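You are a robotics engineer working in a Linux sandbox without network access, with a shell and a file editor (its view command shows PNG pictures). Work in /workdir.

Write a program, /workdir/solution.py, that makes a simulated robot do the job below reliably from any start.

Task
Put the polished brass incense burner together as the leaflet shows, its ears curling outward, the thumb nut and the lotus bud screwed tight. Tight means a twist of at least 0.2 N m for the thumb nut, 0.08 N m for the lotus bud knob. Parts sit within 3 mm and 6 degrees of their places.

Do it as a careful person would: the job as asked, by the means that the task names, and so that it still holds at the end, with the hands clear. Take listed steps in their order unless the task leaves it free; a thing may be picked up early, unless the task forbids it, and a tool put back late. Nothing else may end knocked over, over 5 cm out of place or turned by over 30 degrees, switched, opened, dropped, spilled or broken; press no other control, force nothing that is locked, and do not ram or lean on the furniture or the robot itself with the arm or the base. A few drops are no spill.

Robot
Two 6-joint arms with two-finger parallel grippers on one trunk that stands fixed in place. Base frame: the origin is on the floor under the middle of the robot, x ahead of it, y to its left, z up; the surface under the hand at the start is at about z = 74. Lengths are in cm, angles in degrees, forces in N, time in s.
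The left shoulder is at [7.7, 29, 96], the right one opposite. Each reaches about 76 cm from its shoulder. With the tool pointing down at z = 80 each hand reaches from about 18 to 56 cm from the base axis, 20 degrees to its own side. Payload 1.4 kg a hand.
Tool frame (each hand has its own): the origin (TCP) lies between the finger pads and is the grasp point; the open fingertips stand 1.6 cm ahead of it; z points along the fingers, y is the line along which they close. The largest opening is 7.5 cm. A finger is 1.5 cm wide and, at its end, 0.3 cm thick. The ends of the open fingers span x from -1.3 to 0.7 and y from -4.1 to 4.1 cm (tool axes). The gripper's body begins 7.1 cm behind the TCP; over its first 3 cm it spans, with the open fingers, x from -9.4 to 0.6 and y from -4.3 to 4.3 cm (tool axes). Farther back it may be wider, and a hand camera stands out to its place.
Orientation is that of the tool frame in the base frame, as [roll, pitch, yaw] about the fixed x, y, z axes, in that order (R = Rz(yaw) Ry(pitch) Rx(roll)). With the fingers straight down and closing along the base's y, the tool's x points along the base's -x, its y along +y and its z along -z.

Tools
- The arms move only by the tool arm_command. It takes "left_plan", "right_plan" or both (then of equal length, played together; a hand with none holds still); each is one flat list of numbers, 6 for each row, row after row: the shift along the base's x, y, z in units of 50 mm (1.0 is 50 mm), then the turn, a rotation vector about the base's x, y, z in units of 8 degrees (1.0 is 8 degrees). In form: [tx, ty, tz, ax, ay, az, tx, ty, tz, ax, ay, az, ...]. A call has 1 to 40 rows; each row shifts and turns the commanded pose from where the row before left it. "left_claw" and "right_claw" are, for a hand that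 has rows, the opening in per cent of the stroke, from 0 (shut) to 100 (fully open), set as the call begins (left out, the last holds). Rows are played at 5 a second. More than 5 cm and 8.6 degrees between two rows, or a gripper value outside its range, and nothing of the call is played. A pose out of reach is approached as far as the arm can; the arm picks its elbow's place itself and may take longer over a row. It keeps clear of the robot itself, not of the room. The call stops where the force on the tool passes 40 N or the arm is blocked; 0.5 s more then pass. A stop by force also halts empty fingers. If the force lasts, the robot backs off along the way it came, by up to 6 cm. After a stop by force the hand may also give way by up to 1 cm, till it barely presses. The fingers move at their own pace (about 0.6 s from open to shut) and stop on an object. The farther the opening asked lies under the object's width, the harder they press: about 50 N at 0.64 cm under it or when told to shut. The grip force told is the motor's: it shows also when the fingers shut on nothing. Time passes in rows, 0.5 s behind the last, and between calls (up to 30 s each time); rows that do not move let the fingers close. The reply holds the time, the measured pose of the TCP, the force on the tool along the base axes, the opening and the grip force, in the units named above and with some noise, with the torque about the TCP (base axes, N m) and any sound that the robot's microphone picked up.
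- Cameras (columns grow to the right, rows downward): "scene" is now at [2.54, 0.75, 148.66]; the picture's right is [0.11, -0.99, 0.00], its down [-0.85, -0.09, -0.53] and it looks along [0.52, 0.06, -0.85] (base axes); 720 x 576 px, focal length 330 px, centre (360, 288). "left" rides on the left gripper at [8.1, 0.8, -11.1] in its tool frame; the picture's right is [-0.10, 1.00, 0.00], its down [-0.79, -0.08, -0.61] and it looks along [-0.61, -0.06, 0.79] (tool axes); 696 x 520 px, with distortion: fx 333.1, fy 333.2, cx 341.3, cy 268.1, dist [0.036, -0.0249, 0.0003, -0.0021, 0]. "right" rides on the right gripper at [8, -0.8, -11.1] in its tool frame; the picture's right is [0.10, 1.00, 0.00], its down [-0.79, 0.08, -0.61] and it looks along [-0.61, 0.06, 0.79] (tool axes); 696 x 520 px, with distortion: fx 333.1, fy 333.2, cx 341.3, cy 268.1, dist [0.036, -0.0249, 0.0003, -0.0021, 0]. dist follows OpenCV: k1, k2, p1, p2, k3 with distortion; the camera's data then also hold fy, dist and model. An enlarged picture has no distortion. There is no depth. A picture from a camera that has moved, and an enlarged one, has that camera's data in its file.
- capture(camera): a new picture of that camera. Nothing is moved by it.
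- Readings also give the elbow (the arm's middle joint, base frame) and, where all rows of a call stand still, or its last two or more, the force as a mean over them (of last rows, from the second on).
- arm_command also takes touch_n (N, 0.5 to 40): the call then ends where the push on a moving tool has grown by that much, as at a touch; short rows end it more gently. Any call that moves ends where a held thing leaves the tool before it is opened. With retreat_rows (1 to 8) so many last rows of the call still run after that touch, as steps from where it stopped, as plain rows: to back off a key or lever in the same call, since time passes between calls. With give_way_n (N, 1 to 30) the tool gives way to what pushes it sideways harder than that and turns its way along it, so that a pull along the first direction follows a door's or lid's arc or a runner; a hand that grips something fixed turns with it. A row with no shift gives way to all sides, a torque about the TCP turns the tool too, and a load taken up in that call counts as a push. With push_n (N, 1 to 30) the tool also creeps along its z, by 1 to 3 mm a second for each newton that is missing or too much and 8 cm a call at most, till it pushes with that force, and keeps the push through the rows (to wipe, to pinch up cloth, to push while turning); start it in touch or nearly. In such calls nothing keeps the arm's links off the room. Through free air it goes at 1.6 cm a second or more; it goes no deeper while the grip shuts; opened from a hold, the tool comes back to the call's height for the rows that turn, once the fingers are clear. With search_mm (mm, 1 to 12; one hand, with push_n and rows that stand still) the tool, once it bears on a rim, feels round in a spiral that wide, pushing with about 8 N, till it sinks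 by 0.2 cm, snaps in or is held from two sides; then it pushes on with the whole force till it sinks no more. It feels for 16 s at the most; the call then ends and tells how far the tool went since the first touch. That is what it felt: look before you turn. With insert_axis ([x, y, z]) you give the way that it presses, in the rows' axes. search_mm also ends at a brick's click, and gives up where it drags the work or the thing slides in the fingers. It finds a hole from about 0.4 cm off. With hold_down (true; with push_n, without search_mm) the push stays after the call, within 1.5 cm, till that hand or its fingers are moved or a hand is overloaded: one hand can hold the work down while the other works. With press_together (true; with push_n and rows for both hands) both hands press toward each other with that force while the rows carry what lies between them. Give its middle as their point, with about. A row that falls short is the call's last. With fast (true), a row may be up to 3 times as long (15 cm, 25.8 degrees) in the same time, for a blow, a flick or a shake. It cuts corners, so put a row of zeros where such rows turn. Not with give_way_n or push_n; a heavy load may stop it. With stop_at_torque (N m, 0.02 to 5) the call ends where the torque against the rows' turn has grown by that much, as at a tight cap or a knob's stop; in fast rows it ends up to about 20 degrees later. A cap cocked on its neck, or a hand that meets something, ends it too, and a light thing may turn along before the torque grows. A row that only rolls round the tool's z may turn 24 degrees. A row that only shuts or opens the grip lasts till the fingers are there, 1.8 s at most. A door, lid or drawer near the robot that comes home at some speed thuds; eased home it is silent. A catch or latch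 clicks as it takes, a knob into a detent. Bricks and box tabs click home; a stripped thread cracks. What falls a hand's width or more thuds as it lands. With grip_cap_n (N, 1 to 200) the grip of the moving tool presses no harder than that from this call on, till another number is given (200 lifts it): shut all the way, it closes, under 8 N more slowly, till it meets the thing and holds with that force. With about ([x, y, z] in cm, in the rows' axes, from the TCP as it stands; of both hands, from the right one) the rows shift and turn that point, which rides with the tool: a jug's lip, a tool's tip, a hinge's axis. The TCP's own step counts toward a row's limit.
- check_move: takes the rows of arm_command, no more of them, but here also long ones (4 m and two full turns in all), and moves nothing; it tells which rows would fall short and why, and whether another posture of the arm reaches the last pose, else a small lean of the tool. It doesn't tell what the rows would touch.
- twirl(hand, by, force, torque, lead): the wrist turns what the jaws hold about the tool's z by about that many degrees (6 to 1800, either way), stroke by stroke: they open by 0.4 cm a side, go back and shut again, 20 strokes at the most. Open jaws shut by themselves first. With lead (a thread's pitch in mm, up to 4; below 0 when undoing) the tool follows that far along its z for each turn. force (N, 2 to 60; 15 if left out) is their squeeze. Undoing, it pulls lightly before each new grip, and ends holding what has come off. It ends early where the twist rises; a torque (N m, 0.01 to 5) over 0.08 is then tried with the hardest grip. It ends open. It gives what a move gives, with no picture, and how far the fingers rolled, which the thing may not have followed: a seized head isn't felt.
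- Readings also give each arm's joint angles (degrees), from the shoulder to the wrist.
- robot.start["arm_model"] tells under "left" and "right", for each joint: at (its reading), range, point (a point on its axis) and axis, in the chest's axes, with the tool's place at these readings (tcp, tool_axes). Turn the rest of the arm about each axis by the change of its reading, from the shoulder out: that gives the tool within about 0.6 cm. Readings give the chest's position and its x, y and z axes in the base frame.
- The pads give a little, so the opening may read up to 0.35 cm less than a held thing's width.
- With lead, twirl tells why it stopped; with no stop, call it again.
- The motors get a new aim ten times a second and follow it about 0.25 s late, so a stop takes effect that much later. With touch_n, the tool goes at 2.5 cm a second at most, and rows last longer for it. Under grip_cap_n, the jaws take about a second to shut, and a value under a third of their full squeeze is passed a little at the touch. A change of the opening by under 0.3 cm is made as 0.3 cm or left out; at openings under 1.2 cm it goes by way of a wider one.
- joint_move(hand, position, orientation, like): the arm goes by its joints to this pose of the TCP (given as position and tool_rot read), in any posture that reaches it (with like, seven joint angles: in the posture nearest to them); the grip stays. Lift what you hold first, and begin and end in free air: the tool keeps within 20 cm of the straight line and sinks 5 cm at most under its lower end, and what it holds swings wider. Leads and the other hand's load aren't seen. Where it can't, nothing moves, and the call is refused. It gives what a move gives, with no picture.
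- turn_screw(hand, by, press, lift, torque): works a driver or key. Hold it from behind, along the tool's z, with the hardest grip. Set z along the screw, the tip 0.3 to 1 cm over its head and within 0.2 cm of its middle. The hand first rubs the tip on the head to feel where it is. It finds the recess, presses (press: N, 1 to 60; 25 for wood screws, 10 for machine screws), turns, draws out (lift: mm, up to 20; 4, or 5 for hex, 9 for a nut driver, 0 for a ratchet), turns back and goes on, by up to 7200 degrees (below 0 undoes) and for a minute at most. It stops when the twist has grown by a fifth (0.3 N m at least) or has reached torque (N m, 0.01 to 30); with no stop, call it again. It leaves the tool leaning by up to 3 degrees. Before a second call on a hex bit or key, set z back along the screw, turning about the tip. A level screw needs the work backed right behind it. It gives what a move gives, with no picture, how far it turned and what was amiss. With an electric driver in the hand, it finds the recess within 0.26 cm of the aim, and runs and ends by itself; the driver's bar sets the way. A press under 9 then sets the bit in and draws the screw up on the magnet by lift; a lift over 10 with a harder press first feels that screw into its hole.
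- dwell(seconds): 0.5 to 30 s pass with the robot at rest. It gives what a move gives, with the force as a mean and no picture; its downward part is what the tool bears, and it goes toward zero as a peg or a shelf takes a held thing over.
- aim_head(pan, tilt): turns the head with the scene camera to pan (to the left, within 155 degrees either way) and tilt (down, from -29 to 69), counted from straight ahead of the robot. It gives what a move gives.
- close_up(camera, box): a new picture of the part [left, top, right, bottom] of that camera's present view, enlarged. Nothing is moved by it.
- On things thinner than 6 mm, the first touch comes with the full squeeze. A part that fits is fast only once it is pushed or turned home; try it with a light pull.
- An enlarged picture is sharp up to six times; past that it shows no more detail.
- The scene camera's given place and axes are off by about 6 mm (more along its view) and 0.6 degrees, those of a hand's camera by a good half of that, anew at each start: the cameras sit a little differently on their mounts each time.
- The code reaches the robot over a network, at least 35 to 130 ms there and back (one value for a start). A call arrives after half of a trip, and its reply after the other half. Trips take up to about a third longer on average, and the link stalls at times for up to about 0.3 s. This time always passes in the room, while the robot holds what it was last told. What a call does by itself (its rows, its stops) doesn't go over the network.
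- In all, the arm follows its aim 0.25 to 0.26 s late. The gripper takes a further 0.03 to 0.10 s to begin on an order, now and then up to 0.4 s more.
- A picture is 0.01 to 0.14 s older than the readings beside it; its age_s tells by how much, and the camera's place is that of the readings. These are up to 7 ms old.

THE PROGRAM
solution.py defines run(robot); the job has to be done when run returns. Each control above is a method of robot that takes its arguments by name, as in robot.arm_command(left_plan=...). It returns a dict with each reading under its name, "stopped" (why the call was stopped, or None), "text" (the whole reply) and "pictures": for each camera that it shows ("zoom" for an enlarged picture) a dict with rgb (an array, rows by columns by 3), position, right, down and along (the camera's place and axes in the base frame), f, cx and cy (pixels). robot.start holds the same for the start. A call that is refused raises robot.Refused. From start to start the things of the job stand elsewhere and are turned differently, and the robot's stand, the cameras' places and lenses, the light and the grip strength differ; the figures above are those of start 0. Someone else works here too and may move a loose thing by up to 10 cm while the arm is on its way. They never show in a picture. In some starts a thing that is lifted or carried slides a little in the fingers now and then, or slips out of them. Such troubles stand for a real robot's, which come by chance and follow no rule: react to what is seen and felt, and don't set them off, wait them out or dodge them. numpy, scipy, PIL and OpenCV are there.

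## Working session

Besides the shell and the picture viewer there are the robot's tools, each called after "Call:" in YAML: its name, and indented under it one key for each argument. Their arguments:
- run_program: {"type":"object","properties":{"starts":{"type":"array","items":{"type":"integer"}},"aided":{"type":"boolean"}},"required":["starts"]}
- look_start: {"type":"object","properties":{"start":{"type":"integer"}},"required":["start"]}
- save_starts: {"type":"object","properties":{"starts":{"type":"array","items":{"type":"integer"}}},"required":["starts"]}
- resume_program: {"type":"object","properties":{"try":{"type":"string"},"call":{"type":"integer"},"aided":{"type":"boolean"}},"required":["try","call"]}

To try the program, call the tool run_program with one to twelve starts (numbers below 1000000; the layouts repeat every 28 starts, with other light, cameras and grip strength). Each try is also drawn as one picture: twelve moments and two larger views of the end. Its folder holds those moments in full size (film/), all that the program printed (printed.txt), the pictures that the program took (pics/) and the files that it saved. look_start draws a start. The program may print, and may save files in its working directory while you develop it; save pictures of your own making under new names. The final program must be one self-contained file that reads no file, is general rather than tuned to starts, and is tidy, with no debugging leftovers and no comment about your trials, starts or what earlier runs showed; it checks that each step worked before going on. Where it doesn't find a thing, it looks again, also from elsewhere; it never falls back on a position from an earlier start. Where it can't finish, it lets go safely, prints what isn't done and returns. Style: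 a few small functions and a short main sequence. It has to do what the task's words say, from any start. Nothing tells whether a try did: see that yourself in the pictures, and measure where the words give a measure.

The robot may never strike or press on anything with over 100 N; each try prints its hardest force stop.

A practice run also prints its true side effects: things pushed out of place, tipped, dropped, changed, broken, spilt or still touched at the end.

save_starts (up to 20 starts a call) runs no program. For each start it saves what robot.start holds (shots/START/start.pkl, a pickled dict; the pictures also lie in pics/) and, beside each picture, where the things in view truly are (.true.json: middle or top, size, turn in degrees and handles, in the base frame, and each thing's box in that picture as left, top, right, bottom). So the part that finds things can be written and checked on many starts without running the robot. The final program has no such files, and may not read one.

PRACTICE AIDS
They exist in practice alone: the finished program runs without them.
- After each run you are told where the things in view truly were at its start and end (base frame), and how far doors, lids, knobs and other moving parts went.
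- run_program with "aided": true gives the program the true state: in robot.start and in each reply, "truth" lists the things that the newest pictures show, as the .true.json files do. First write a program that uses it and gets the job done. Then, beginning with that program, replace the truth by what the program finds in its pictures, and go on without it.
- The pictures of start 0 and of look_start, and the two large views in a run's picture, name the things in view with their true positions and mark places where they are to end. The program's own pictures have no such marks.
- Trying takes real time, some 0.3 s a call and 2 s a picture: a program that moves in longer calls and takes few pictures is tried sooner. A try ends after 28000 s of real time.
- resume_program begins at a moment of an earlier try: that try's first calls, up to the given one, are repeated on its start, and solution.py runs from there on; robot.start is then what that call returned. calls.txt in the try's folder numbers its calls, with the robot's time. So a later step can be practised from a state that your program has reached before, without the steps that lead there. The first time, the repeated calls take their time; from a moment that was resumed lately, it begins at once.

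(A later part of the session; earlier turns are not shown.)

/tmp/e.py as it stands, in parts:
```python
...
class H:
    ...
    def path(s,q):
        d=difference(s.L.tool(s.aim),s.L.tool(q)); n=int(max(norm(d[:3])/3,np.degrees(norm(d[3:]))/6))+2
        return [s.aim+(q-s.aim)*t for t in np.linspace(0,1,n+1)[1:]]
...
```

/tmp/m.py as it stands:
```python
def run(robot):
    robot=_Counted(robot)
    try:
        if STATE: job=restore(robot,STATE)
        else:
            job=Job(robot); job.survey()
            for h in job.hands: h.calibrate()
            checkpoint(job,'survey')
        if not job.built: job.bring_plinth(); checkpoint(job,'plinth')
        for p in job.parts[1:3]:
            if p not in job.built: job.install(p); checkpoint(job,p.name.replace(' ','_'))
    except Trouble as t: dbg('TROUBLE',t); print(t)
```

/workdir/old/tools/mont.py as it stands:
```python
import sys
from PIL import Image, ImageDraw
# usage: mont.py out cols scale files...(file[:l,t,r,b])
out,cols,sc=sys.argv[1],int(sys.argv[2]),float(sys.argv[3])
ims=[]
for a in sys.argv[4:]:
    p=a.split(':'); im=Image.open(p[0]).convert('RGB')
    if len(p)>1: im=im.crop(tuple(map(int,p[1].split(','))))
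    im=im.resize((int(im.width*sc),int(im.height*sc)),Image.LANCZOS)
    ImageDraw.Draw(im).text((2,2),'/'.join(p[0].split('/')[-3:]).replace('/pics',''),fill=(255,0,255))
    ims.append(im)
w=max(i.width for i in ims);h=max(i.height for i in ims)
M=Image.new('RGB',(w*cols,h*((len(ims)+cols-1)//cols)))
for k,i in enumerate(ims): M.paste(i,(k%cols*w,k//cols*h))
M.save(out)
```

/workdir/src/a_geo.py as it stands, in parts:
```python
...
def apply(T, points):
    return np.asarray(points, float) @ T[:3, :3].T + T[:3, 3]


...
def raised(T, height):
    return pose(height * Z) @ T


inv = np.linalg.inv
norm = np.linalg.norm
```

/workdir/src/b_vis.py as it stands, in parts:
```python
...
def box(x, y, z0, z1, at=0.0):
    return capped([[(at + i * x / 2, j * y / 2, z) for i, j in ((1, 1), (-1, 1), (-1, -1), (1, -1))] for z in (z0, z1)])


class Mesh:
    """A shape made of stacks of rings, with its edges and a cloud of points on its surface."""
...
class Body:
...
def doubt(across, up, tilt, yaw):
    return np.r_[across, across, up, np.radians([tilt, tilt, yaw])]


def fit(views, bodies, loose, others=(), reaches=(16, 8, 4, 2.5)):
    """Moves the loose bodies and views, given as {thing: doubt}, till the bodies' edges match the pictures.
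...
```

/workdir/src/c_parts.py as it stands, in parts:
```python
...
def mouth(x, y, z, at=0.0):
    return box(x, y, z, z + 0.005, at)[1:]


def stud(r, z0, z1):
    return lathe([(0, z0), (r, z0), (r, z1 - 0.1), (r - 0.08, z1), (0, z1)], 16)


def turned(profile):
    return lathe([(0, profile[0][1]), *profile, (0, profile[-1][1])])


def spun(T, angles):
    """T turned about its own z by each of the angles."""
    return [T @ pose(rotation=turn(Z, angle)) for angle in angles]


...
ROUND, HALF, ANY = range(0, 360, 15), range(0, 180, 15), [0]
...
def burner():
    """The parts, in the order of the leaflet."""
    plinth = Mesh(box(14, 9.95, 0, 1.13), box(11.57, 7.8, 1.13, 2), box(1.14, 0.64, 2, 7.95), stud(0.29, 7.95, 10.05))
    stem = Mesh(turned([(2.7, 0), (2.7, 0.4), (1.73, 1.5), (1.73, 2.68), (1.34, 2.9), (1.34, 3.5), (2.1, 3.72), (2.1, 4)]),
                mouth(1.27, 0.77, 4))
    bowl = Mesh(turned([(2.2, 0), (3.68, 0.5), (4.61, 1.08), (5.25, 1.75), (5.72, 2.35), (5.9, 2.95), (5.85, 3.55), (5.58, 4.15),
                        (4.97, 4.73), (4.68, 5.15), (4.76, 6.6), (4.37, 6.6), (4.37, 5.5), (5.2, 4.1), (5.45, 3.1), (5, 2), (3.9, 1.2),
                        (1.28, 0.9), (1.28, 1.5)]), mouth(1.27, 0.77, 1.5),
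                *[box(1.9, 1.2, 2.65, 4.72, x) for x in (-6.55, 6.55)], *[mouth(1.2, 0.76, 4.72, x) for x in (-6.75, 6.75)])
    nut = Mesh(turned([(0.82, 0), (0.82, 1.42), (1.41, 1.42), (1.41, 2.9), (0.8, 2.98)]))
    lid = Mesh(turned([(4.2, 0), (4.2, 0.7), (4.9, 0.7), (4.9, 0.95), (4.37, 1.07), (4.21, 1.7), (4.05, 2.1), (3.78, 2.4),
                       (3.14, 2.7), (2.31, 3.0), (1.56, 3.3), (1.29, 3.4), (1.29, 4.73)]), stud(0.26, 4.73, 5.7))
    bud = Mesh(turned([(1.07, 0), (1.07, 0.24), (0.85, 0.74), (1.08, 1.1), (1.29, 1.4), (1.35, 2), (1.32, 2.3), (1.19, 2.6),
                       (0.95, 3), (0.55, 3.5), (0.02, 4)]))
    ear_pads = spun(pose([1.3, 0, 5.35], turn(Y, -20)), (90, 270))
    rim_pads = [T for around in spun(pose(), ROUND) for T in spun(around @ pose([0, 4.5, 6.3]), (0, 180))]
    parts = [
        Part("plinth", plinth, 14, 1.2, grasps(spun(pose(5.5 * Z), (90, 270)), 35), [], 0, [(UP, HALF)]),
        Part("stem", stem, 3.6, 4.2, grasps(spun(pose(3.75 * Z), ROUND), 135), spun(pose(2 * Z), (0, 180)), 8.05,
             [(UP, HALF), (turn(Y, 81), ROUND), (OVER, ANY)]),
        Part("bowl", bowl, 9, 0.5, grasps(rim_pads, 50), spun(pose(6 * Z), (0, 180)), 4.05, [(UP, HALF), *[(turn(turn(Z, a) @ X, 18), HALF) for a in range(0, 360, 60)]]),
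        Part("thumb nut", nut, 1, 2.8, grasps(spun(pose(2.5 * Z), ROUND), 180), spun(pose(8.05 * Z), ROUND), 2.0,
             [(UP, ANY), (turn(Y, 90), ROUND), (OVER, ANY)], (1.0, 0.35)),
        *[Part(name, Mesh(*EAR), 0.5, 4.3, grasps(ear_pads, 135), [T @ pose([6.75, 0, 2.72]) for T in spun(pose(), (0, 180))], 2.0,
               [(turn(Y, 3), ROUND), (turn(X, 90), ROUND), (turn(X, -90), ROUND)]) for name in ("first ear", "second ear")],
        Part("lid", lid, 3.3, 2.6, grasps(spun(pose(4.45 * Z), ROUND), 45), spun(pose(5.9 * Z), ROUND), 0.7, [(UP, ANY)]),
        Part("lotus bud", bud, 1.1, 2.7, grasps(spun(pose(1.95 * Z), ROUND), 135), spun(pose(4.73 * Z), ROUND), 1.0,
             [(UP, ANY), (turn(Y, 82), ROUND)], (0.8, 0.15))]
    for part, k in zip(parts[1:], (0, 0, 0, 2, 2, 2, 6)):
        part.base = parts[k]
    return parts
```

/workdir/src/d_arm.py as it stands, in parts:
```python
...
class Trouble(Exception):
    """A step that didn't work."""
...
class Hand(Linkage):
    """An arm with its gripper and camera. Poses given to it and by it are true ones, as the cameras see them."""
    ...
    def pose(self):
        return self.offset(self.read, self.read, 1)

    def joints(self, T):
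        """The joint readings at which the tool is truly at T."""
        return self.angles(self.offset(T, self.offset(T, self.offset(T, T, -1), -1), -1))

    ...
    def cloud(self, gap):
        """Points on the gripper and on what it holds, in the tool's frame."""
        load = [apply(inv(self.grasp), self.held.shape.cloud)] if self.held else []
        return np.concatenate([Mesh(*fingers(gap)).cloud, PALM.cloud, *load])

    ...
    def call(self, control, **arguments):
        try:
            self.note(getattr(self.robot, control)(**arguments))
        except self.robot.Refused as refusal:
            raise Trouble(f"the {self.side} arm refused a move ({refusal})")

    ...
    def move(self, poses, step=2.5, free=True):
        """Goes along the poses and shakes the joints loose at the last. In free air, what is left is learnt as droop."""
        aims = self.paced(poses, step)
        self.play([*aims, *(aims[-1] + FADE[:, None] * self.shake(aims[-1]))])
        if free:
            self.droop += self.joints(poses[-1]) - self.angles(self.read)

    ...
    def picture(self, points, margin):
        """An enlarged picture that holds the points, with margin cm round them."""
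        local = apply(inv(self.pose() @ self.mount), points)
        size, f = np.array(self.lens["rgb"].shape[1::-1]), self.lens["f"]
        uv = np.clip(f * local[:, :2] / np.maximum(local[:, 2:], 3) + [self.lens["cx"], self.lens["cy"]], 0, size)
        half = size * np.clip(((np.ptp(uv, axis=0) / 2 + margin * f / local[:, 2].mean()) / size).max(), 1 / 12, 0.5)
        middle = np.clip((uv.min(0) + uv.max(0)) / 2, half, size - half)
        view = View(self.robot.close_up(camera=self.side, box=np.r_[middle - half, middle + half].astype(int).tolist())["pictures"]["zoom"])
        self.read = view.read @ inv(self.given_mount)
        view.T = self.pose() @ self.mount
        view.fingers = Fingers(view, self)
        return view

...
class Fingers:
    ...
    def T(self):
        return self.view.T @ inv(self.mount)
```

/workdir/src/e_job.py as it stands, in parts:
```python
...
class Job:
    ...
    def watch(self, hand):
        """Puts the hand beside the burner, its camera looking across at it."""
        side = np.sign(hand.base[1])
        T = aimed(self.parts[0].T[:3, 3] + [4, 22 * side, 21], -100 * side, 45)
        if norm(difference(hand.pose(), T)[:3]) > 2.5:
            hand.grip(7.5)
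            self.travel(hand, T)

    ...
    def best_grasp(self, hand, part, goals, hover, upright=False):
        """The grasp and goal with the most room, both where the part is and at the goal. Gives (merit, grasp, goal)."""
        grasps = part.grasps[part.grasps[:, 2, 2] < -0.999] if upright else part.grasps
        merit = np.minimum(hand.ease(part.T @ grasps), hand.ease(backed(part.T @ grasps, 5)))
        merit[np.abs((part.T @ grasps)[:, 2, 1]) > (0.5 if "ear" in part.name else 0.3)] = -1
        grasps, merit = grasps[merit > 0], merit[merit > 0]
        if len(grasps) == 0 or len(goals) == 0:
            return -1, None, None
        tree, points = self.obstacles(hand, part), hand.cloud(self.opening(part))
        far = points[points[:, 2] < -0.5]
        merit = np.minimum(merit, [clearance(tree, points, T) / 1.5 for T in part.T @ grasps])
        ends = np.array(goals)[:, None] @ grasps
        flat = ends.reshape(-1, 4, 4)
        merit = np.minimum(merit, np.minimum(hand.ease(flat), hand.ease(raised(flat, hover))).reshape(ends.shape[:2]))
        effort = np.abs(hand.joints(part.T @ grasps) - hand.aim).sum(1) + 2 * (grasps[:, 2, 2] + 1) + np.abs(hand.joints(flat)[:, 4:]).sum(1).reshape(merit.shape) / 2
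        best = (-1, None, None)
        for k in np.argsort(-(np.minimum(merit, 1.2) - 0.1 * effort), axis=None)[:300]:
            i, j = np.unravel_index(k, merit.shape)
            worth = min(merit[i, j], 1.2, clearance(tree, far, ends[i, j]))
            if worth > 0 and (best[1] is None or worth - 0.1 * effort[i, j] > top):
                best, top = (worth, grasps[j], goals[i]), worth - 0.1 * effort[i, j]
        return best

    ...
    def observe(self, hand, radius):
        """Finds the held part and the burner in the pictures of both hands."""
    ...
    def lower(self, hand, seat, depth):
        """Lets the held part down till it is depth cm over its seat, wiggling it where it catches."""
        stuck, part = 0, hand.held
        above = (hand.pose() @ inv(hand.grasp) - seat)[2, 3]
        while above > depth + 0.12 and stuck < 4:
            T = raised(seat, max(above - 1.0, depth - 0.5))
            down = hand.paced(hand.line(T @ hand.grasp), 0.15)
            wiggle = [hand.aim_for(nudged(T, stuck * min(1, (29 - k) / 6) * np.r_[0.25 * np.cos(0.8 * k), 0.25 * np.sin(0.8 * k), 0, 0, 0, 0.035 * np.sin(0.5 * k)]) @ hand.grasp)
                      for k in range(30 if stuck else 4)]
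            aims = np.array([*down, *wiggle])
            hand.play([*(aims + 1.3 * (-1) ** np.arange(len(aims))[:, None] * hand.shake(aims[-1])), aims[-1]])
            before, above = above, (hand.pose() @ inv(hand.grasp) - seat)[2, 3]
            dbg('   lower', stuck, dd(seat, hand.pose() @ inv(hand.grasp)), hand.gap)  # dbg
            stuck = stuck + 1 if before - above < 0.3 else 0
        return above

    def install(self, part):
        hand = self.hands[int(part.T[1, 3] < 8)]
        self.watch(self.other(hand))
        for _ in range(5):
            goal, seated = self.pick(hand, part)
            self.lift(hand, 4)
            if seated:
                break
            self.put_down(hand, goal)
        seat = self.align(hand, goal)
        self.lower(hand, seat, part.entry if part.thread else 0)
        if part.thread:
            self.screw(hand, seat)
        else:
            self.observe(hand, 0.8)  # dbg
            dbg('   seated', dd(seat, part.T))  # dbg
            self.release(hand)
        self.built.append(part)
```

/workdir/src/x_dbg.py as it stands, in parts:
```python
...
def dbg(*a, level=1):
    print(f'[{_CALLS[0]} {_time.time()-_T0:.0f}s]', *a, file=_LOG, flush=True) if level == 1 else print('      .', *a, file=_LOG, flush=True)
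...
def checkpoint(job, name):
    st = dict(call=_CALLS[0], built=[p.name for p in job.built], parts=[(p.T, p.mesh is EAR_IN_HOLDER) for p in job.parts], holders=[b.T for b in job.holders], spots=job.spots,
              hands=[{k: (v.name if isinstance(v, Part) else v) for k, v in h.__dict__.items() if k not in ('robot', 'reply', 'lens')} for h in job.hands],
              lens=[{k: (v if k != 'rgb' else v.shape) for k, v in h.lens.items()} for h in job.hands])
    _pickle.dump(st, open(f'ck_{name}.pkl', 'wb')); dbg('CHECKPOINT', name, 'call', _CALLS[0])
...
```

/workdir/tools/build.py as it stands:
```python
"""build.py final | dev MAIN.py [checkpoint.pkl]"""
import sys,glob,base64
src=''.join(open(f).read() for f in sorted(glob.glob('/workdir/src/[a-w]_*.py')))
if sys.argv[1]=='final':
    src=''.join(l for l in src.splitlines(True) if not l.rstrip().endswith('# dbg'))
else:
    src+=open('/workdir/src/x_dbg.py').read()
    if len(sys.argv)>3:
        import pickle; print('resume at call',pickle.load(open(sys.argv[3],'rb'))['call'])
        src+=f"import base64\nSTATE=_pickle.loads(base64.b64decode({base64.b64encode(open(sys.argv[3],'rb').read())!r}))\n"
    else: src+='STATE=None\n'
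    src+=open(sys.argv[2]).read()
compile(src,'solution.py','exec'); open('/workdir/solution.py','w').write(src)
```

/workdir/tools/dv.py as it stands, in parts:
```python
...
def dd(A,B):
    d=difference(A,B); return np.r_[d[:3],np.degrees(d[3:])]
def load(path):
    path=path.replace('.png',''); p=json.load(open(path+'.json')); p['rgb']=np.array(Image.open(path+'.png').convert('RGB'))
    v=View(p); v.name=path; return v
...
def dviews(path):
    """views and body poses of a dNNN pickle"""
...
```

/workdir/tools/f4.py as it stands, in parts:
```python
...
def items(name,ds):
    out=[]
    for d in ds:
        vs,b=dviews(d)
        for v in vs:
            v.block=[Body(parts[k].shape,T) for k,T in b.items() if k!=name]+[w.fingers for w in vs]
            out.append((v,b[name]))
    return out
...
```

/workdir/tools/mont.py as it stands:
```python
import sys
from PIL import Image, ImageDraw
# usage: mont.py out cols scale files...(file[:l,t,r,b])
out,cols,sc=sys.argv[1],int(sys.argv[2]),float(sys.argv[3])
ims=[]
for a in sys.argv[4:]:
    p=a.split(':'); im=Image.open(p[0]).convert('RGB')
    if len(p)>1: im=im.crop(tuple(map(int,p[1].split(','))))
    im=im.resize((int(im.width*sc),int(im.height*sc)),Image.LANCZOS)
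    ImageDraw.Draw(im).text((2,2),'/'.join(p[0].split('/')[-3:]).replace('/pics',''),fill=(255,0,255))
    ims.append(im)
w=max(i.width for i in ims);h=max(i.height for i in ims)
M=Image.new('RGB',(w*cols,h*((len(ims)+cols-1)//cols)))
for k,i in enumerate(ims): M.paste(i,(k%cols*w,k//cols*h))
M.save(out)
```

View /workdir/v/a.png

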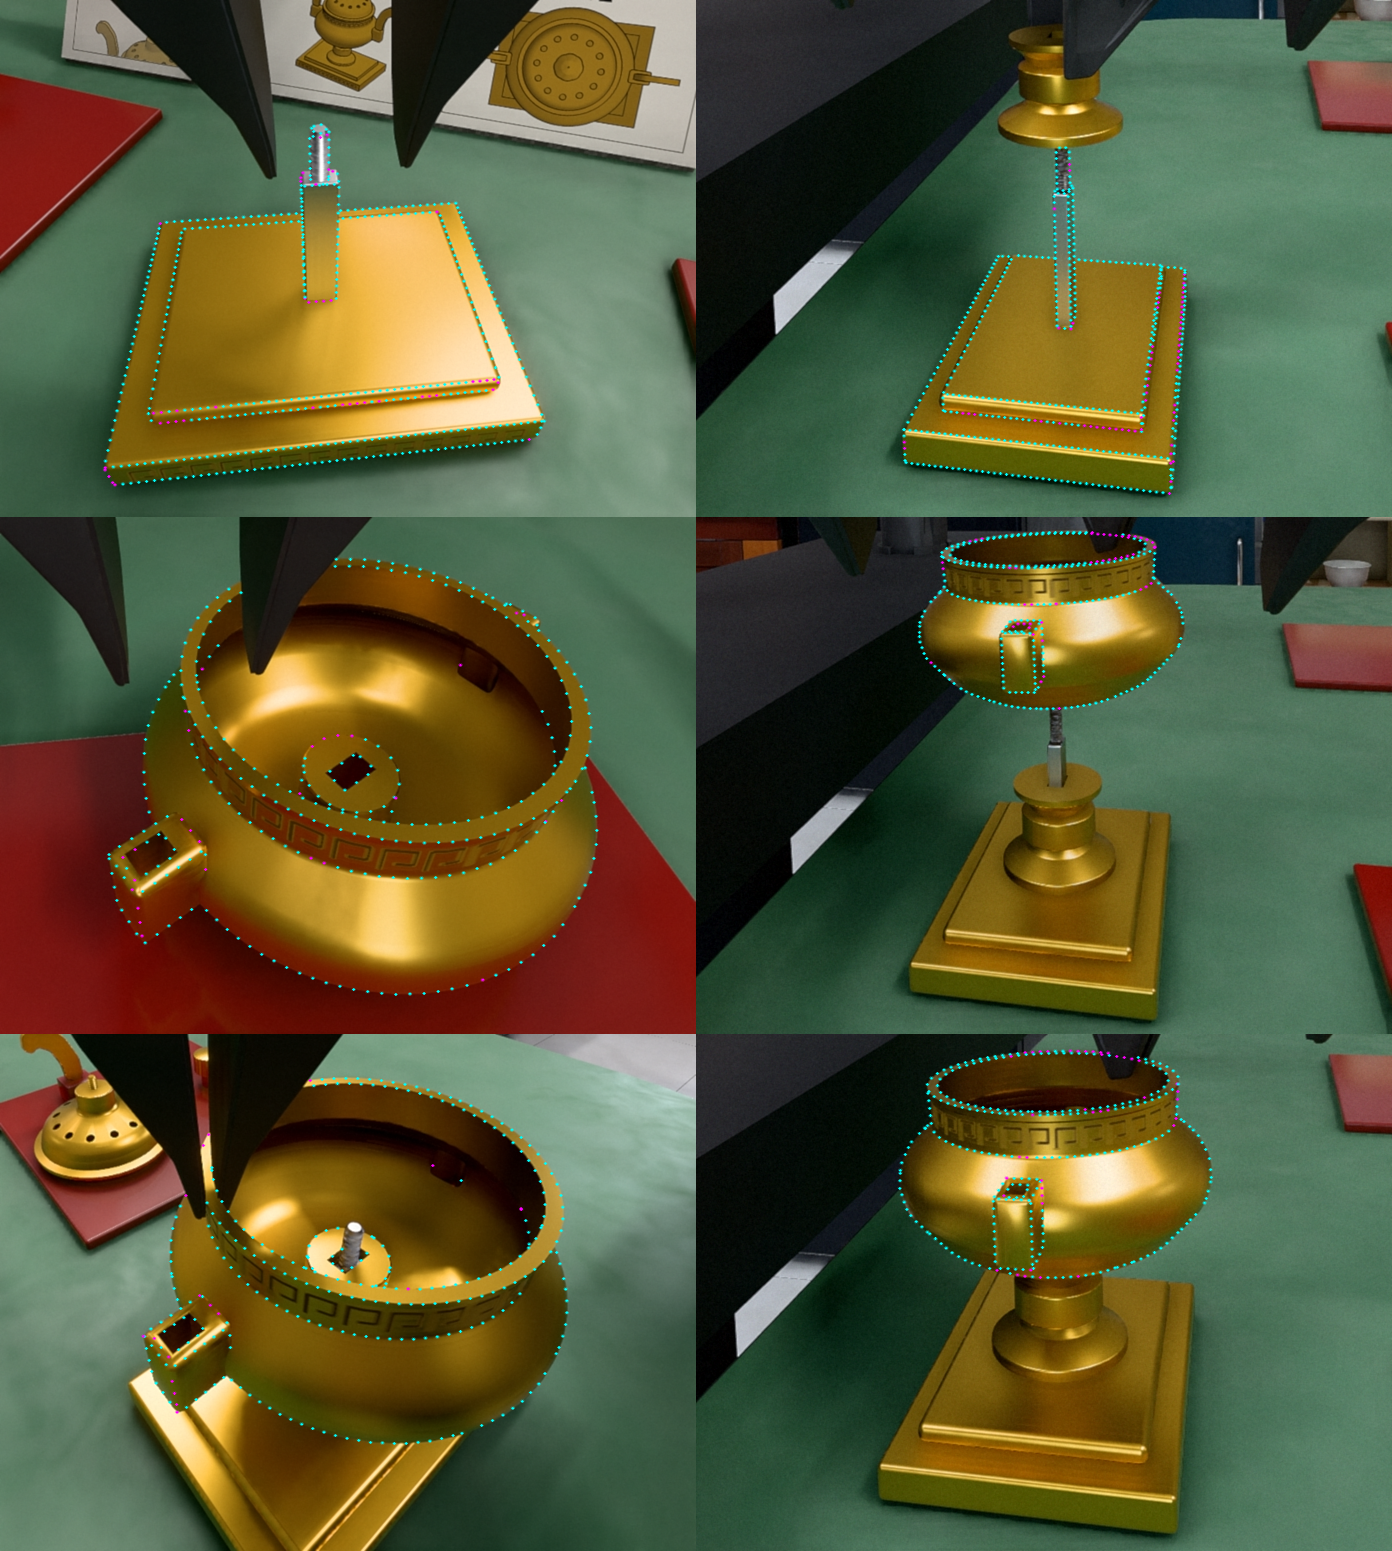

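```bash
cd /workdir && export OMP_NUM_THREADS=1 && python3 - <<'EOF'
import re
s=open('src/c_parts.py').read()
a=s.index('    plinth = Mesh('); b=s.index('    stem = Mesh(')
s=s[:a]+'    plinth = Mesh(box(13.95, 9.87, 0, 1.3), box(11.48, 7.61, 1.3, 2.02), box(1.18, 0.62, 2.02, 8.05), stud(0.29, 8.05, 10.04))\n'+s[b:]
a=s.index('    bowl = Mesh('); b=s.index('    nut = Mesh(')
s=s[:a]+'''    bowl = Mesh(turned([(2.2, 0), (3.58, 0.5), (4.59, 1.08), (5.21, 1.75), (5.73, 2.35), (5.9, 2.95), (5.86, 3.55), (5.57, 4.15),
                        (4.96, 4.73), (4.64, 5.12), (4.75, 6.6), (4.37, 6.6), (4.45, 5.18), (5.2, 4.1), (5.45, 3.1), (5, 2), (3.9, 1.2),
                        (1.33, 0.9), (1.33, 2.48)]), mouth(1.2, 0.72, 2.48),
                *[box(1.8, 1.17, 2.57, 4.75, x) for x in (-6.5, 6.5)], *[mouth(1.08, 0.62, 4.75, x) for x in (-6.7, 6.7)])
'''+s[b:]
open('src/c_parts.py','w').write(s)
EOF
cat > /tmp/t.py <<'EOF'
import sys; sys.path.insert(0,'/workdir/tools')
from dv import *
parts={p.name:p for p in burner()}
for d in ('d009','d016'):
    vs,b=dviews('/workdir/runs/010_start13/'+d)
    bs=[Body(parts[k].shape,T) for k,T in b.items()]
    pl=[x for x,k in zip(bs,b) if k=='plinth'][0]
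    print(fit(vs,bs,{**{v:doubt(1,1,3,3) for v in vs},**{x:doubt(.3,.3,3,3) for x in bs if x is not pl}},[v.fingers for v in vs],(8,6,4,2.5,2.5)))
    for k,x in zip(b,bs): print(k,dd(np.eye(4),inv(pl.T)@x.T))
class R: pass
r=R(); r.start=pickle.load(open('/workdir/shots/0/start.pkl','rb')); h=Hand(r,'right'); print(h.hub,h.base,h.lengths)
for n in range(12):
    Ts=pickle.load(open(f'/tmp/parts{n}.pkl','rb')); T=Ts[-1]; o=T[:3,3]-h.base
    print(n,'bud',apply(T,[0,0,2]),'r',round(norm(o[:2])),'axis rel heading',round((np.degrees(np.arctan2(T[1,2],T[0,2])-np.arctan2(o[1],o[0]))+180)%360-180),'z',round(T[2,2],2),'| nut',Ts[3][:3,3],round(Ts[3][2,2],1))
EOF
python3 /tmp/t.py
```

```text
[np.float64(0.7990361947932715), np.float64(0.6766498756686641)]
stem [ 0.01  0.03  2.06  1.06  0.41 -1.22]
plinth [ 0. -0. -0. -0. -0. -0.]
[np.float64(0.7638050266322254), np.float64(0.7206426437782205), np.float64(0.7559783219207417)]
bowl [   0.12    0.07    5.99    0.09   -0.9  -179.79]
plinth [ 0. -0. -0. -0. -0. -0.]
stem [ 0.21  0.06  1.89 -0.37 -1.04 -1.19]
[ -4.4    0.   -16.63] [  6.02 -30.    95.98] [ 2.   26.4  25.23  7.4 ]
0 bud [ 59.09 -33.34  75.72] r 55 axis rel heading -180 z 0.12 | nut [ 51.22 -23.91  74.31] 1.0
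1 bud [ 42.36 -15.9   75.76] r 37 axis rel heading 42 z 0.13 | nut [ 50.91 -19.74  74.31] 1.0
2 bud [ 44.79 -20.79  75.57] r 38 axis rel heading -11 z 0.04 | nut [ 46.17 -32.4   77.33] -1.0
3 bud [43.   -9.81 75.71] r 44 axis rel heading -168 z 0.12 | nut [ 50.78 -13.84  74.32] 1.0
4 bud [ 41.18 -18.9   75.71] r 38 axis rel heading 131 z 0.11 | nut [ 50.02 -18.06  74.32] 1.0
5 bud [ 44.96 -21.02  75.7 ] r 42 axis rel heading -165 z 0.1 | nut [ 52.96 -20.48  74.34] 1.0
6 bud [ 45.67 -35.28  75.76] r 40 axis rel heading 81 z 0.13 | nut [ 50.28 -32.74  74.32] 1.0
7 bud [ 46.44 -15.42  75.76] r 42 axis rel heading 43 z 0.15 | nut [ 52.44 -16.76  74.32] 1.0
8 bud [ 53.07 -21.97  75.69] r 46 axis rel heading -15 z 0.05 | nut [ 46.57 -29.77  74.36] 1.0
9 bud [ 54.06 -13.67  75.7 ] r 53 axis rel heading 156 z 0.11 | nut [ 51.47 -21.05  74.31] 1.0
10 bud [ 44.78 -20.62  75.73] r 41 axis rel heading -131 z 0.13 | nut [ 52.38 -20.08  74.31] 1.0
11 bud [ 44.55 -24.28  75.68] r 41 axis rel heading 159 z 0.09 | nut [ 52.52 -29.89  74.32] 1.0
```

```bash
cd /workdir && python3 - <<'EOF'
s=open('src/c_parts.py').read()
s=s.replace("spun(pose(2 * Z), (0, 180)), 8.05,","spun(pose(2.07 * Z), (0, 180)), 7.97,").replace("spun(pose(6 * Z), (0, 180)), 4.05,","spun(pose(6.05 * Z), (0, 180)), 4.0,")
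s=s.replace("spun(pose(8.05 * Z), ROUND), 2.0,","spun(pose(8.53 * Z), ROUND), 1.5,").replace("pose([6.75, 0, 2.72])","pose([6.7, 0, 2.75])")
open('src/c_parts.py','w').write(s)
s=open('src/e_job.py').read()
s=s.replace("-100 * side, 45)","-93 * side, 45)")
s=s.replace("far = points[points[:, 2] < -0.5]","far = hand.cloud(part.width + 0.8)\n        far = far[far[:, 2] < -0.5]")
s=s.replace("np.abs(hand.joints(flat)[:, 4:]).sum(1).reshape(merit.shape) / 2","np.abs(hand.joints(flat)[:, 4:] + [0, 1.6 * upright]).sum(1).reshape(merit.shape) / (0.3 if upright else 2)")
s=s.replace("max(above - 1.0, depth - 0.5)","max(above - 1.5, depth - 0.5)")
s=s.replace('''    def install(self, part):''','''    def screw(self, hand, seat):
        part = hand.held
        pitch, twist = part.thread
        hand.move([raised(T, part.entry - 1) @ hand.grasp for T in spun(seat, range(0, -181, -10))], free=False)
        dbg('stroke', dd(seat, hand.pose() @ inv(hand.grasp)), hand.gap)  # dbg
        self.observe(hand, 0.8)  # dbg
        dbg('   seen', dd(seat, part.T))  # dbg
        checkpoint(self, 'stroke')  # dbg
        for _ in range(4):
            hand.call("twirl", hand=hand.side, by=1800, force=15, torque=twist, lead=pitch)
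            dbg('twirl', dd(seat, hand.pose() @ inv(hand.grasp)), hand.reply['text'])  # dbg
            hand.picture(part.cloud(), 2)  # dbg
        raise Trouble('end')

    def install(self, part):''')
open('src/e_job.py','w').write(s)
EOF
sed -i 's/job.parts\[1:3\]/job.parts[1:4]/' /tmp/m.py; python3 tools/build.py dev /tmp/m.py runs/010_start13/ck_bowl.pkl; tail -3 runs/010_start13/calls.txt | cut -c1-200
```

```text
resume at call 96
94 266.9 s arm_command
95 268.7 s arm_command
96 272.7 s arm_command
```

Call:
resume_program:
  try: "010_start13"
  call: 96

```text
start 13: the program ran to its end; ended at 293 s after 7 calls; force stops 0; side effects: none; picture: runs/011_start13/film.png
truly, at the start (base frame, cm): brass plinth middle [53.3, 14.8, 79.0], turned -67.0 degrees; burner stem middle [35.0, 37.1, 76.0], turned -56.0 degrees; burner bowl middle [55.0, 44.7, 78.1], turned 29.0 degrees; burner ear middle [57.2, -5.1, 78.3], turned 90.0 degrees; burner ear middle [57.2, -14.9, 78.3], turned -90.0 degrees; pierced burner lid middle [49.2, -4.9, 77.6], turned -157.0 degrees; thumb nut middle [51.6, -16.4, 76.3], turned -138.0 degrees; lotus bud knob middle [44.2, -17.5, 76.8], turned -90.0 degrees; long red lacquer board middle [52.5, 39.0, 74.4], turned -91.0 degrees; square red lacquer board middle [51.0, -10.0, 75.3], turned -90.0 degrees
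truly, at the end (base frame, cm): brass plinth middle [27.0, -4.3, 79.0], turned -89.0 degrees; burner stem middle [27.0, -4.3, 78.2], turned -89.0 degrees; burner bowl middle [27.1, -4.4, 83.5], turned -88.0 degrees; burner ear middle [57.2, -5.1, 78.3], turned 90.0 degrees; burner ear middle [57.2, -14.9, 78.3], turned -90.0 degrees; pierced burner lid middle [49.2, -4.9, 77.6], turned -157.0 degrees; thumb nut middle [51.6, -16.4, 76.3], turned -138.0 degrees; lotus bud knob middle [44.2, -17.5, 76.8], turned -90.0 degrees; square red lacquer board middle [51.0, -10.0, 75.3], turned -90.0 degrees; long red lacquer board middle [52.5, 39.0, 74.4], turned -91.0 degrees; incense burner leaflet middle [77.5, 19.0, 87.3], turned -89.0 degrees
the thumb nut is not where it was
```

```bash
cd /workdir/runs/011_start13 && cat log.txt | cut -c1-230; ls; cd /workdir; python3 tools/mont.py v/a.png 2 1 runs/011_start13/d0*.jpg
```

```text
      . travel left [31.82 18.13 95.  ] [ -7.  -1. 102.  78.  45.  84.] [2.5, 2.5, 2.5, 2.5, 2.5, 2.5]
[99 205s] plan thumb nut [np.float64(0.93)] (array([ 21.,  47.,  72.,  53.,  -0., -98.]), array([ 56.,  13., 106.,  56.,   0., -97.]), array([27.82, -3.87, 82.53]))
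      . travel right [ 51.77 -16.3   83.02] [ 21.  42.  68.  63.  -0. -98.] [np.float64(2.3), np.float64(2.3), np.float64(2.3), np.float64(2.3), np.float64(2.3), np.float64(2.3)]
[101 210s] look thumb nut 0.85 jump [-0.25 -2.31 -0.77  1.25 -0.76  0.06] err [-0.31 -1.46 -0.99] [ 1.1  4.9 -2.2]
[101 210s] plan thumb nut [np.float64(0.93)] (array([ 24.,  50.,  66.,  59.,   1., -95.]), array([ 60.,  15., 101.,  59.,   1., -93.]), array([27.82, -3.87, 82.53]))
[103 214s] TROUBLE the thumb nut is not where it was
calls.txt
d001_look_thumb_nut.jpg
d001_look_thumb_nut.pkl
d002_look_thumb_nut.jpg
d002_look_thumb_nut.pkl
film
film.png
log.txt
pics
printed.txt
solution.py
```

View /workdir/v/a.png

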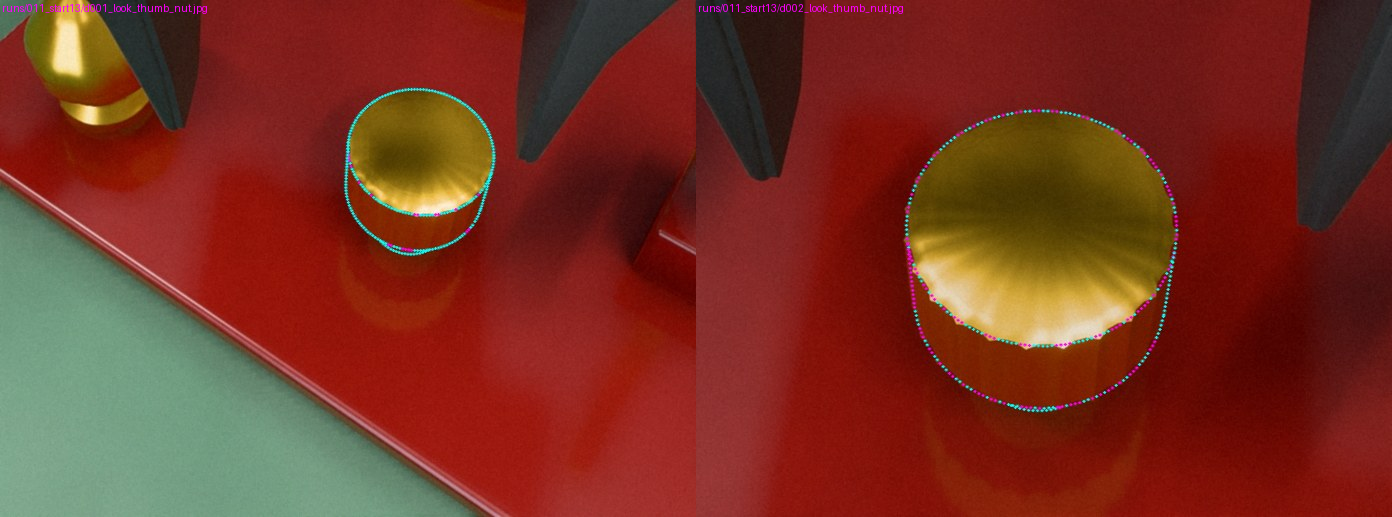

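```bash
cd /workdir && python3 - <<'EOF'
s=open('src/d_arm.py').read()
s=s.replace("half = size * np.clip(((np.ptp(uv, axis=0) / 2 + margin * f / local[:, 2].mean()) / size).max(), 1 / 12, 0.5)",
"scale = f / local[:, 2].mean()\n        half = size * np.clip((np.maximum(np.ptp(uv, axis=0) / 2 + margin * scale, 5.5 * scale) / size).max(), 1 / 12, 0.5)")
open('src/d_arm.py','w').write(s)
EOF
python3 tools/build.py dev /tmp/m.py runs/010_start13/ck_bowl.pkl
```

```text
resume at call 96
```

Call:
resume_program:
  try: "010_start13"
  call: 96

```text
start 13: the program ran to its end; ended at 566 s after 30 calls; force stops 0; side effects: none; picture: runs/012_start13/film.png
truly, at the start (base frame, cm): brass plinth middle [53.3, 14.8, 79.0], turned -67.0 degrees; burner stem middle [35.0, 37.1, 76.0], turned -56.0 degrees; burner bowl middle [55.0, 44.7, 78.1], turned 29.0 degrees; burner ear middle [57.2, -5.1, 78.3], turned 90.0 degrees; burner ear middle [57.2, -14.9, 78.3], turned -90.0 degrees; pierced burner lid middle [49.2, -4.9, 77.6], turned -157.0 degrees; thumb nut middle [51.6, -16.4, 76.3], turned -138.0 degrees; lotus bud knob middle [44.2, -17.5, 76.8], turned -90.0 degrees; long red lacquer board middle [52.5, 39.0, 74.4], turned -91.0 degrees; square red lacquer board middle [51.0, -10.0, 75.3], turned -90.0 degrees
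truly, at the end (base frame, cm): brass plinth middle [27.0, -4.3, 79.0], turned -89.0 degrees; burner bowl middle [27.0, -4.3, 83.5], turned -92.0 degrees; burner ear middle [57.2, -5.1, 78.3], turned 90.0 degrees; burner ear middle [57.2, -14.9, 78.3], turned -90.0 degrees; pierced burner lid middle [49.2, -4.9, 77.6], turned -157.0 degrees; thumb nut middle [24.9, -2.8, 82.4], turned 76.0 degrees; lotus bud knob middle [44.2, -17.5, 76.8], turned -90.0 degrees; square red lacquer board middle [51.0, -10.0, 75.3], turned -90.0 degrees; long red lacquer board middle [52.5, 39.0, 74.4], turned -91.0 degrees
end
```

```bash
cd /workdir/runs/012_start13 && cat log.txt | cut -c1-420; ls *.jpg
```

```text
      . travel left [31.82 18.13 95.  ] [ -7.  -1. 102.  78.  45.  84.] [2.5, 2.5, 2.5, 2.5, 2.5, 2.5]
[99 8s] plan thumb nut [np.float64(0.93)] (array([ 21.,  47.,  72.,  53.,  -0., -98.]), array([ 56.,  13., 106.,  56.,   0., -97.]), array([27.82, -3.87, 82.53]))
      . travel right [ 51.77 -16.3   83.02] [ 21.  42.  68.  63.  -0. -98.] [np.float64(2.3), np.float64(2.3), np.float64(2.3), np.float64(2.3), np.float64(2.3), np.float64(2.3)]
[101 12s] look thumb nut 0.87 jump [-0.2  -2.31 -0.75  1.15 -0.85  0.47] err [-0.27 -1.48 -0.97] [ 0.9  4.9 -1.8]
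[101 13s] plan thumb nut [np.float64(0.93)] (array([ 24.,  50.,  66.,  59.,   1., -95.]), array([ 60.,  15., 101.,  59.,   1., -92.]), array([27.82, -3.87, 82.53]))
[103 16s] look thumb nut 0.89 jump [ 0.01 -0.1   0.02 -0.03 -0.14  0.23] err [-0.3  -1.58 -0.95] [ 0.8  4.7 -1.6]
[106 21s] grip thumb nut 2.63 [-0.05  0.03  0.09 -0.09  0.08  0.18]
[107 25s] lift 2.63 [-0.02 -0.48  0.08  0.1  -0.03 -0.03]
      . travel right [27.82 -3.87 89.73] [ 61.  12.  95.  68.   1. -92.] [np.float64(0.3), np.float64(1.9), np.float64(2.0), np.float64(2.0), np.float64(2.0), np.float64(2.0)]
[110 36s] observe [0.75 0.68 0.84] [0.65 0.76 0.68 0.76] jump [ 0.44 -0.53 -0.4  -3.51 -1.17 -0.52]
[110 36s]    miss [-0.54  0.8  -1.6 ] [2.96 0.88 0.82]
[113 44s] observe [0.75 0.71 0.8 ] [0.63 0.83 0.72 0.7 ] jump [ 0.06 -0.09 -0.1  -0.1   0.19 -0.01]
[113 44s]    miss [0.07 0.01 0.18] [-0.07 -0.   -0.75]
[115 51s]    lower 0 [ 0.11  0.11  1.07  0.24 -0.21  0.12] 2.63
[116 61s] stroke [   0.02    0.13    0.6    -0.03    0.58 -179.96] 2.63
[118 65s] observe [0.82 0.8  0.83] [0.72 0.82 0.73 0.77] jump [ 0.19  1.01  0.2   0.91  0.68 -0.01]
[118 65s]    seen [  0.14   1.21   0.85   2.36  -3.18 179.39]
[118 65s] CHECKPOINT stroke call 118
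[119 117s] twirl [   0.98    5.09    1.      1.19   13.82 -164.89] time_s: 392.1
left_position: [31.5, 18.41, 95.54]
left_tool_rot: [-176.6, 45.2, 90.3]
left_ft_force: [0.2, -0.2, 0.5]
left_mean force: [-0.2, 0.11, -0.12]
left_torque: [0.0, -0.02, 0.01]
left_finger_gap: 7.45
left_gripper_force: 0.1
left_joint angles: [6.3, -0.9, 0.0, 115.3, 63.8, 44.7, -84.1]
left_elbow: [7.61, 29.8, 122.4]
right_position: [27.54, 1.61, 87.99]
right_tool_rot: [164.2, 0.7, 168.1]
right_ft_force: [1.0, 2.2, 2.1]
right_mean force: [0.31, 1.19, 1.7]
right_torque: [-0.19, 0.07, -0.28]
right_finger_gap: 0.62
right_gripper_force: 30.1
right_joint angles: [46.8, 19.9, 0.0, 106.1, 40.0, 82.5, 59.5]
right_elbow: [13.5, -22.01, 120.81]
chest position: [-0.01, 0.0, 96.01]
chest axes: [[1.0, 0.0, 0.0], [0.0, 1.0, 0.0], [0.0, 0.0, 1.0]]
head pan, tilt: [0.1, 58.1]
fingers rolled: 0.0
strokes: 0
stopped: the grip shut on nothing
[121 174s] twirl [  1.56   6.02  -0.43   3.44 -10.78 140.32] time_s: 460.2
left_position: [31.5, 18.41, 95.54]
left_tool_rot: [-176.6, 45.2, 90.3]
left_ft_force: [-1.0, -0.2, 0.7]
left_mean force: [0.03, -0.07, 0.01]
left_torque: [0.01, -0.02, -0.01]
left_finger_gap: 7.45
left_gripper_force: 0.0
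left_joint angles: [6.3, -0.9, 0.0, 115.2, 63.9, 44.7, -84.1]
left_elbow: [7.61, 29.8, 122.4]
right_position: [27.95, 2.47, 86.55]
right_tool_rot: [170.0, -11.1, 115.2]
right_ft_force: [-0.2, -1.3, 0.4]
right_mean force: [-0.35, -1.66, 0.43]
right_torque: [0.01, -0.08, 0.01]
right_finger_gap: 7.5
right_gripper_force: 0.0
right_joint angles: [47.4, 16.6, 0.0, 116.5, 33.4, 83.7, 113.9]
right_elbow: [12.4, -22.99, 121.29]
chest position: [-0.01, 0.0, 96.01]
chest axes: [[1.0, 0.0, 0.0], [0.0, 1.0, 0.0], [0.0, 0.0, 1.0]]
head pan, tilt: [0.1, 58.1]
fingers rolled: 9.0
strokes: 2
[123 215s] twirl [  3.06   5.05  -1.18   1.3  -11.67 143.2 ] time_s: 503.7
left_position: [31.49, 18.41, 95.54]
left_tool_rot: [-176.5, 45.2, 90.3]
left_ft_force: [-0.3, -0.7, 0.4]
left_mean force: [0.11, 0.06, 0.04]
left_torque: [-0.02, 0.0, 0.01]
left_finger_gap: 7.45
left_gripper_force: 0.0
left_joint angles: [6.3, -0.9, 0.0, 115.2, 63.9, 44.7, -84.1]
left_elbow: [7.61, 29.8, 122.4]
right_position: [29.42, 1.56, 85.8]
right_tool_rot: [167.9, -9.7, 118.1]
right_ft_force: [0.2, -0.1, 1.1]
right_mean force: [0.22, -0.85, 1.46]
right_torque: [-0.03, -0.11, 0.17]
right_finger_gap: 1.93
right_gripper_force: 12.1
right_joint angles: [45.0, 17.6, 0.0, 116.9, 31.0, 84.4, 108.6]
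right_elbow: [13.11, -22.89, 121.23]
chest position: [-0.01, 0.0, 96.01]
chest axes: [[1.0, 0.0, 0.0], [0.0, 1.0, 0.0], [0.0, 0.0, 1.0]]
head pan, tilt: [0.1, 58.1]
fingers rolled: 1.0
strokes: 1
stopped: the grip shut on nothing
[125 272s] twirl [  3.63   4.93  -1.81   3.57  -9.83 133.57] time_s: 565.9
left_position: [31.49, 18.41, 95.54]
left_tool_rot: [-176.5, 45.2, 90.4]
left_ft_force: [1.3, -0.2, 0.1]
left_mean force: [0.03, -0.13, -0.21]
left_torque: [0.01, -0.01, 0.0]
left_finger_gap: 7.45
left_gripper_force: 0.0
left_joint angles: [6.3, -0.9, 0.0, 115.2, 63.9, 44.7, -84.1]
left_elbow: [7.61, 29.8, 122.4]
right_position: [30.05, 1.48, 85.18]
right_tool_rot: [171.2, -11.4, 108.3]
right_ft_force: [0.2, 0.5, 0.4]
right_mean force: [0.18, 0.15, 0.35]
right_torque: [0.02, -0.03, 0.01]
right_finger_gap: 7.5
right_gripper_force: 0.1
right_joint angles: [44.4, 18.9, 0.0, 116.9, 31.3, 83.8, 117.6]
right_elbow: [13.5, -22.61, 121.0]
chest position: [-0.01, 0.0, 96.01]
chest axes: [[1.0, 0.0, 0.0], [0.0, 1.0, 0.0], [0.0, 0.0, 1.0]]
head pan, tilt: [0.1, 58.1]
fingers rolled: 3.0
strokes: 3
[126 273s] TROUBLE end
d001_look_thumb_nut.jpg
d002_look_thumb_nut.jpg
d003_observe_thumb_nut.jpg
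d004_observe_thumb_nut.jpg
d005_observe_thumb_nut.jpg
```

```bash
cd /workdir; R=runs/012_start13; python3 tools/mont.py v/a.png 1 1 $R/d004*.jpg $R/d005*.jpg; ls $R/pics | tail -12
```

```text
150_zoom.json
150_zoom.png
151_zoom.json
151_zoom.png
154_zoom.json
154_zoom.png
157_zoom.json
157_zoom.png
160_zoom.json
160_zoom.png
163_zoom.json
163_zoom.png
```

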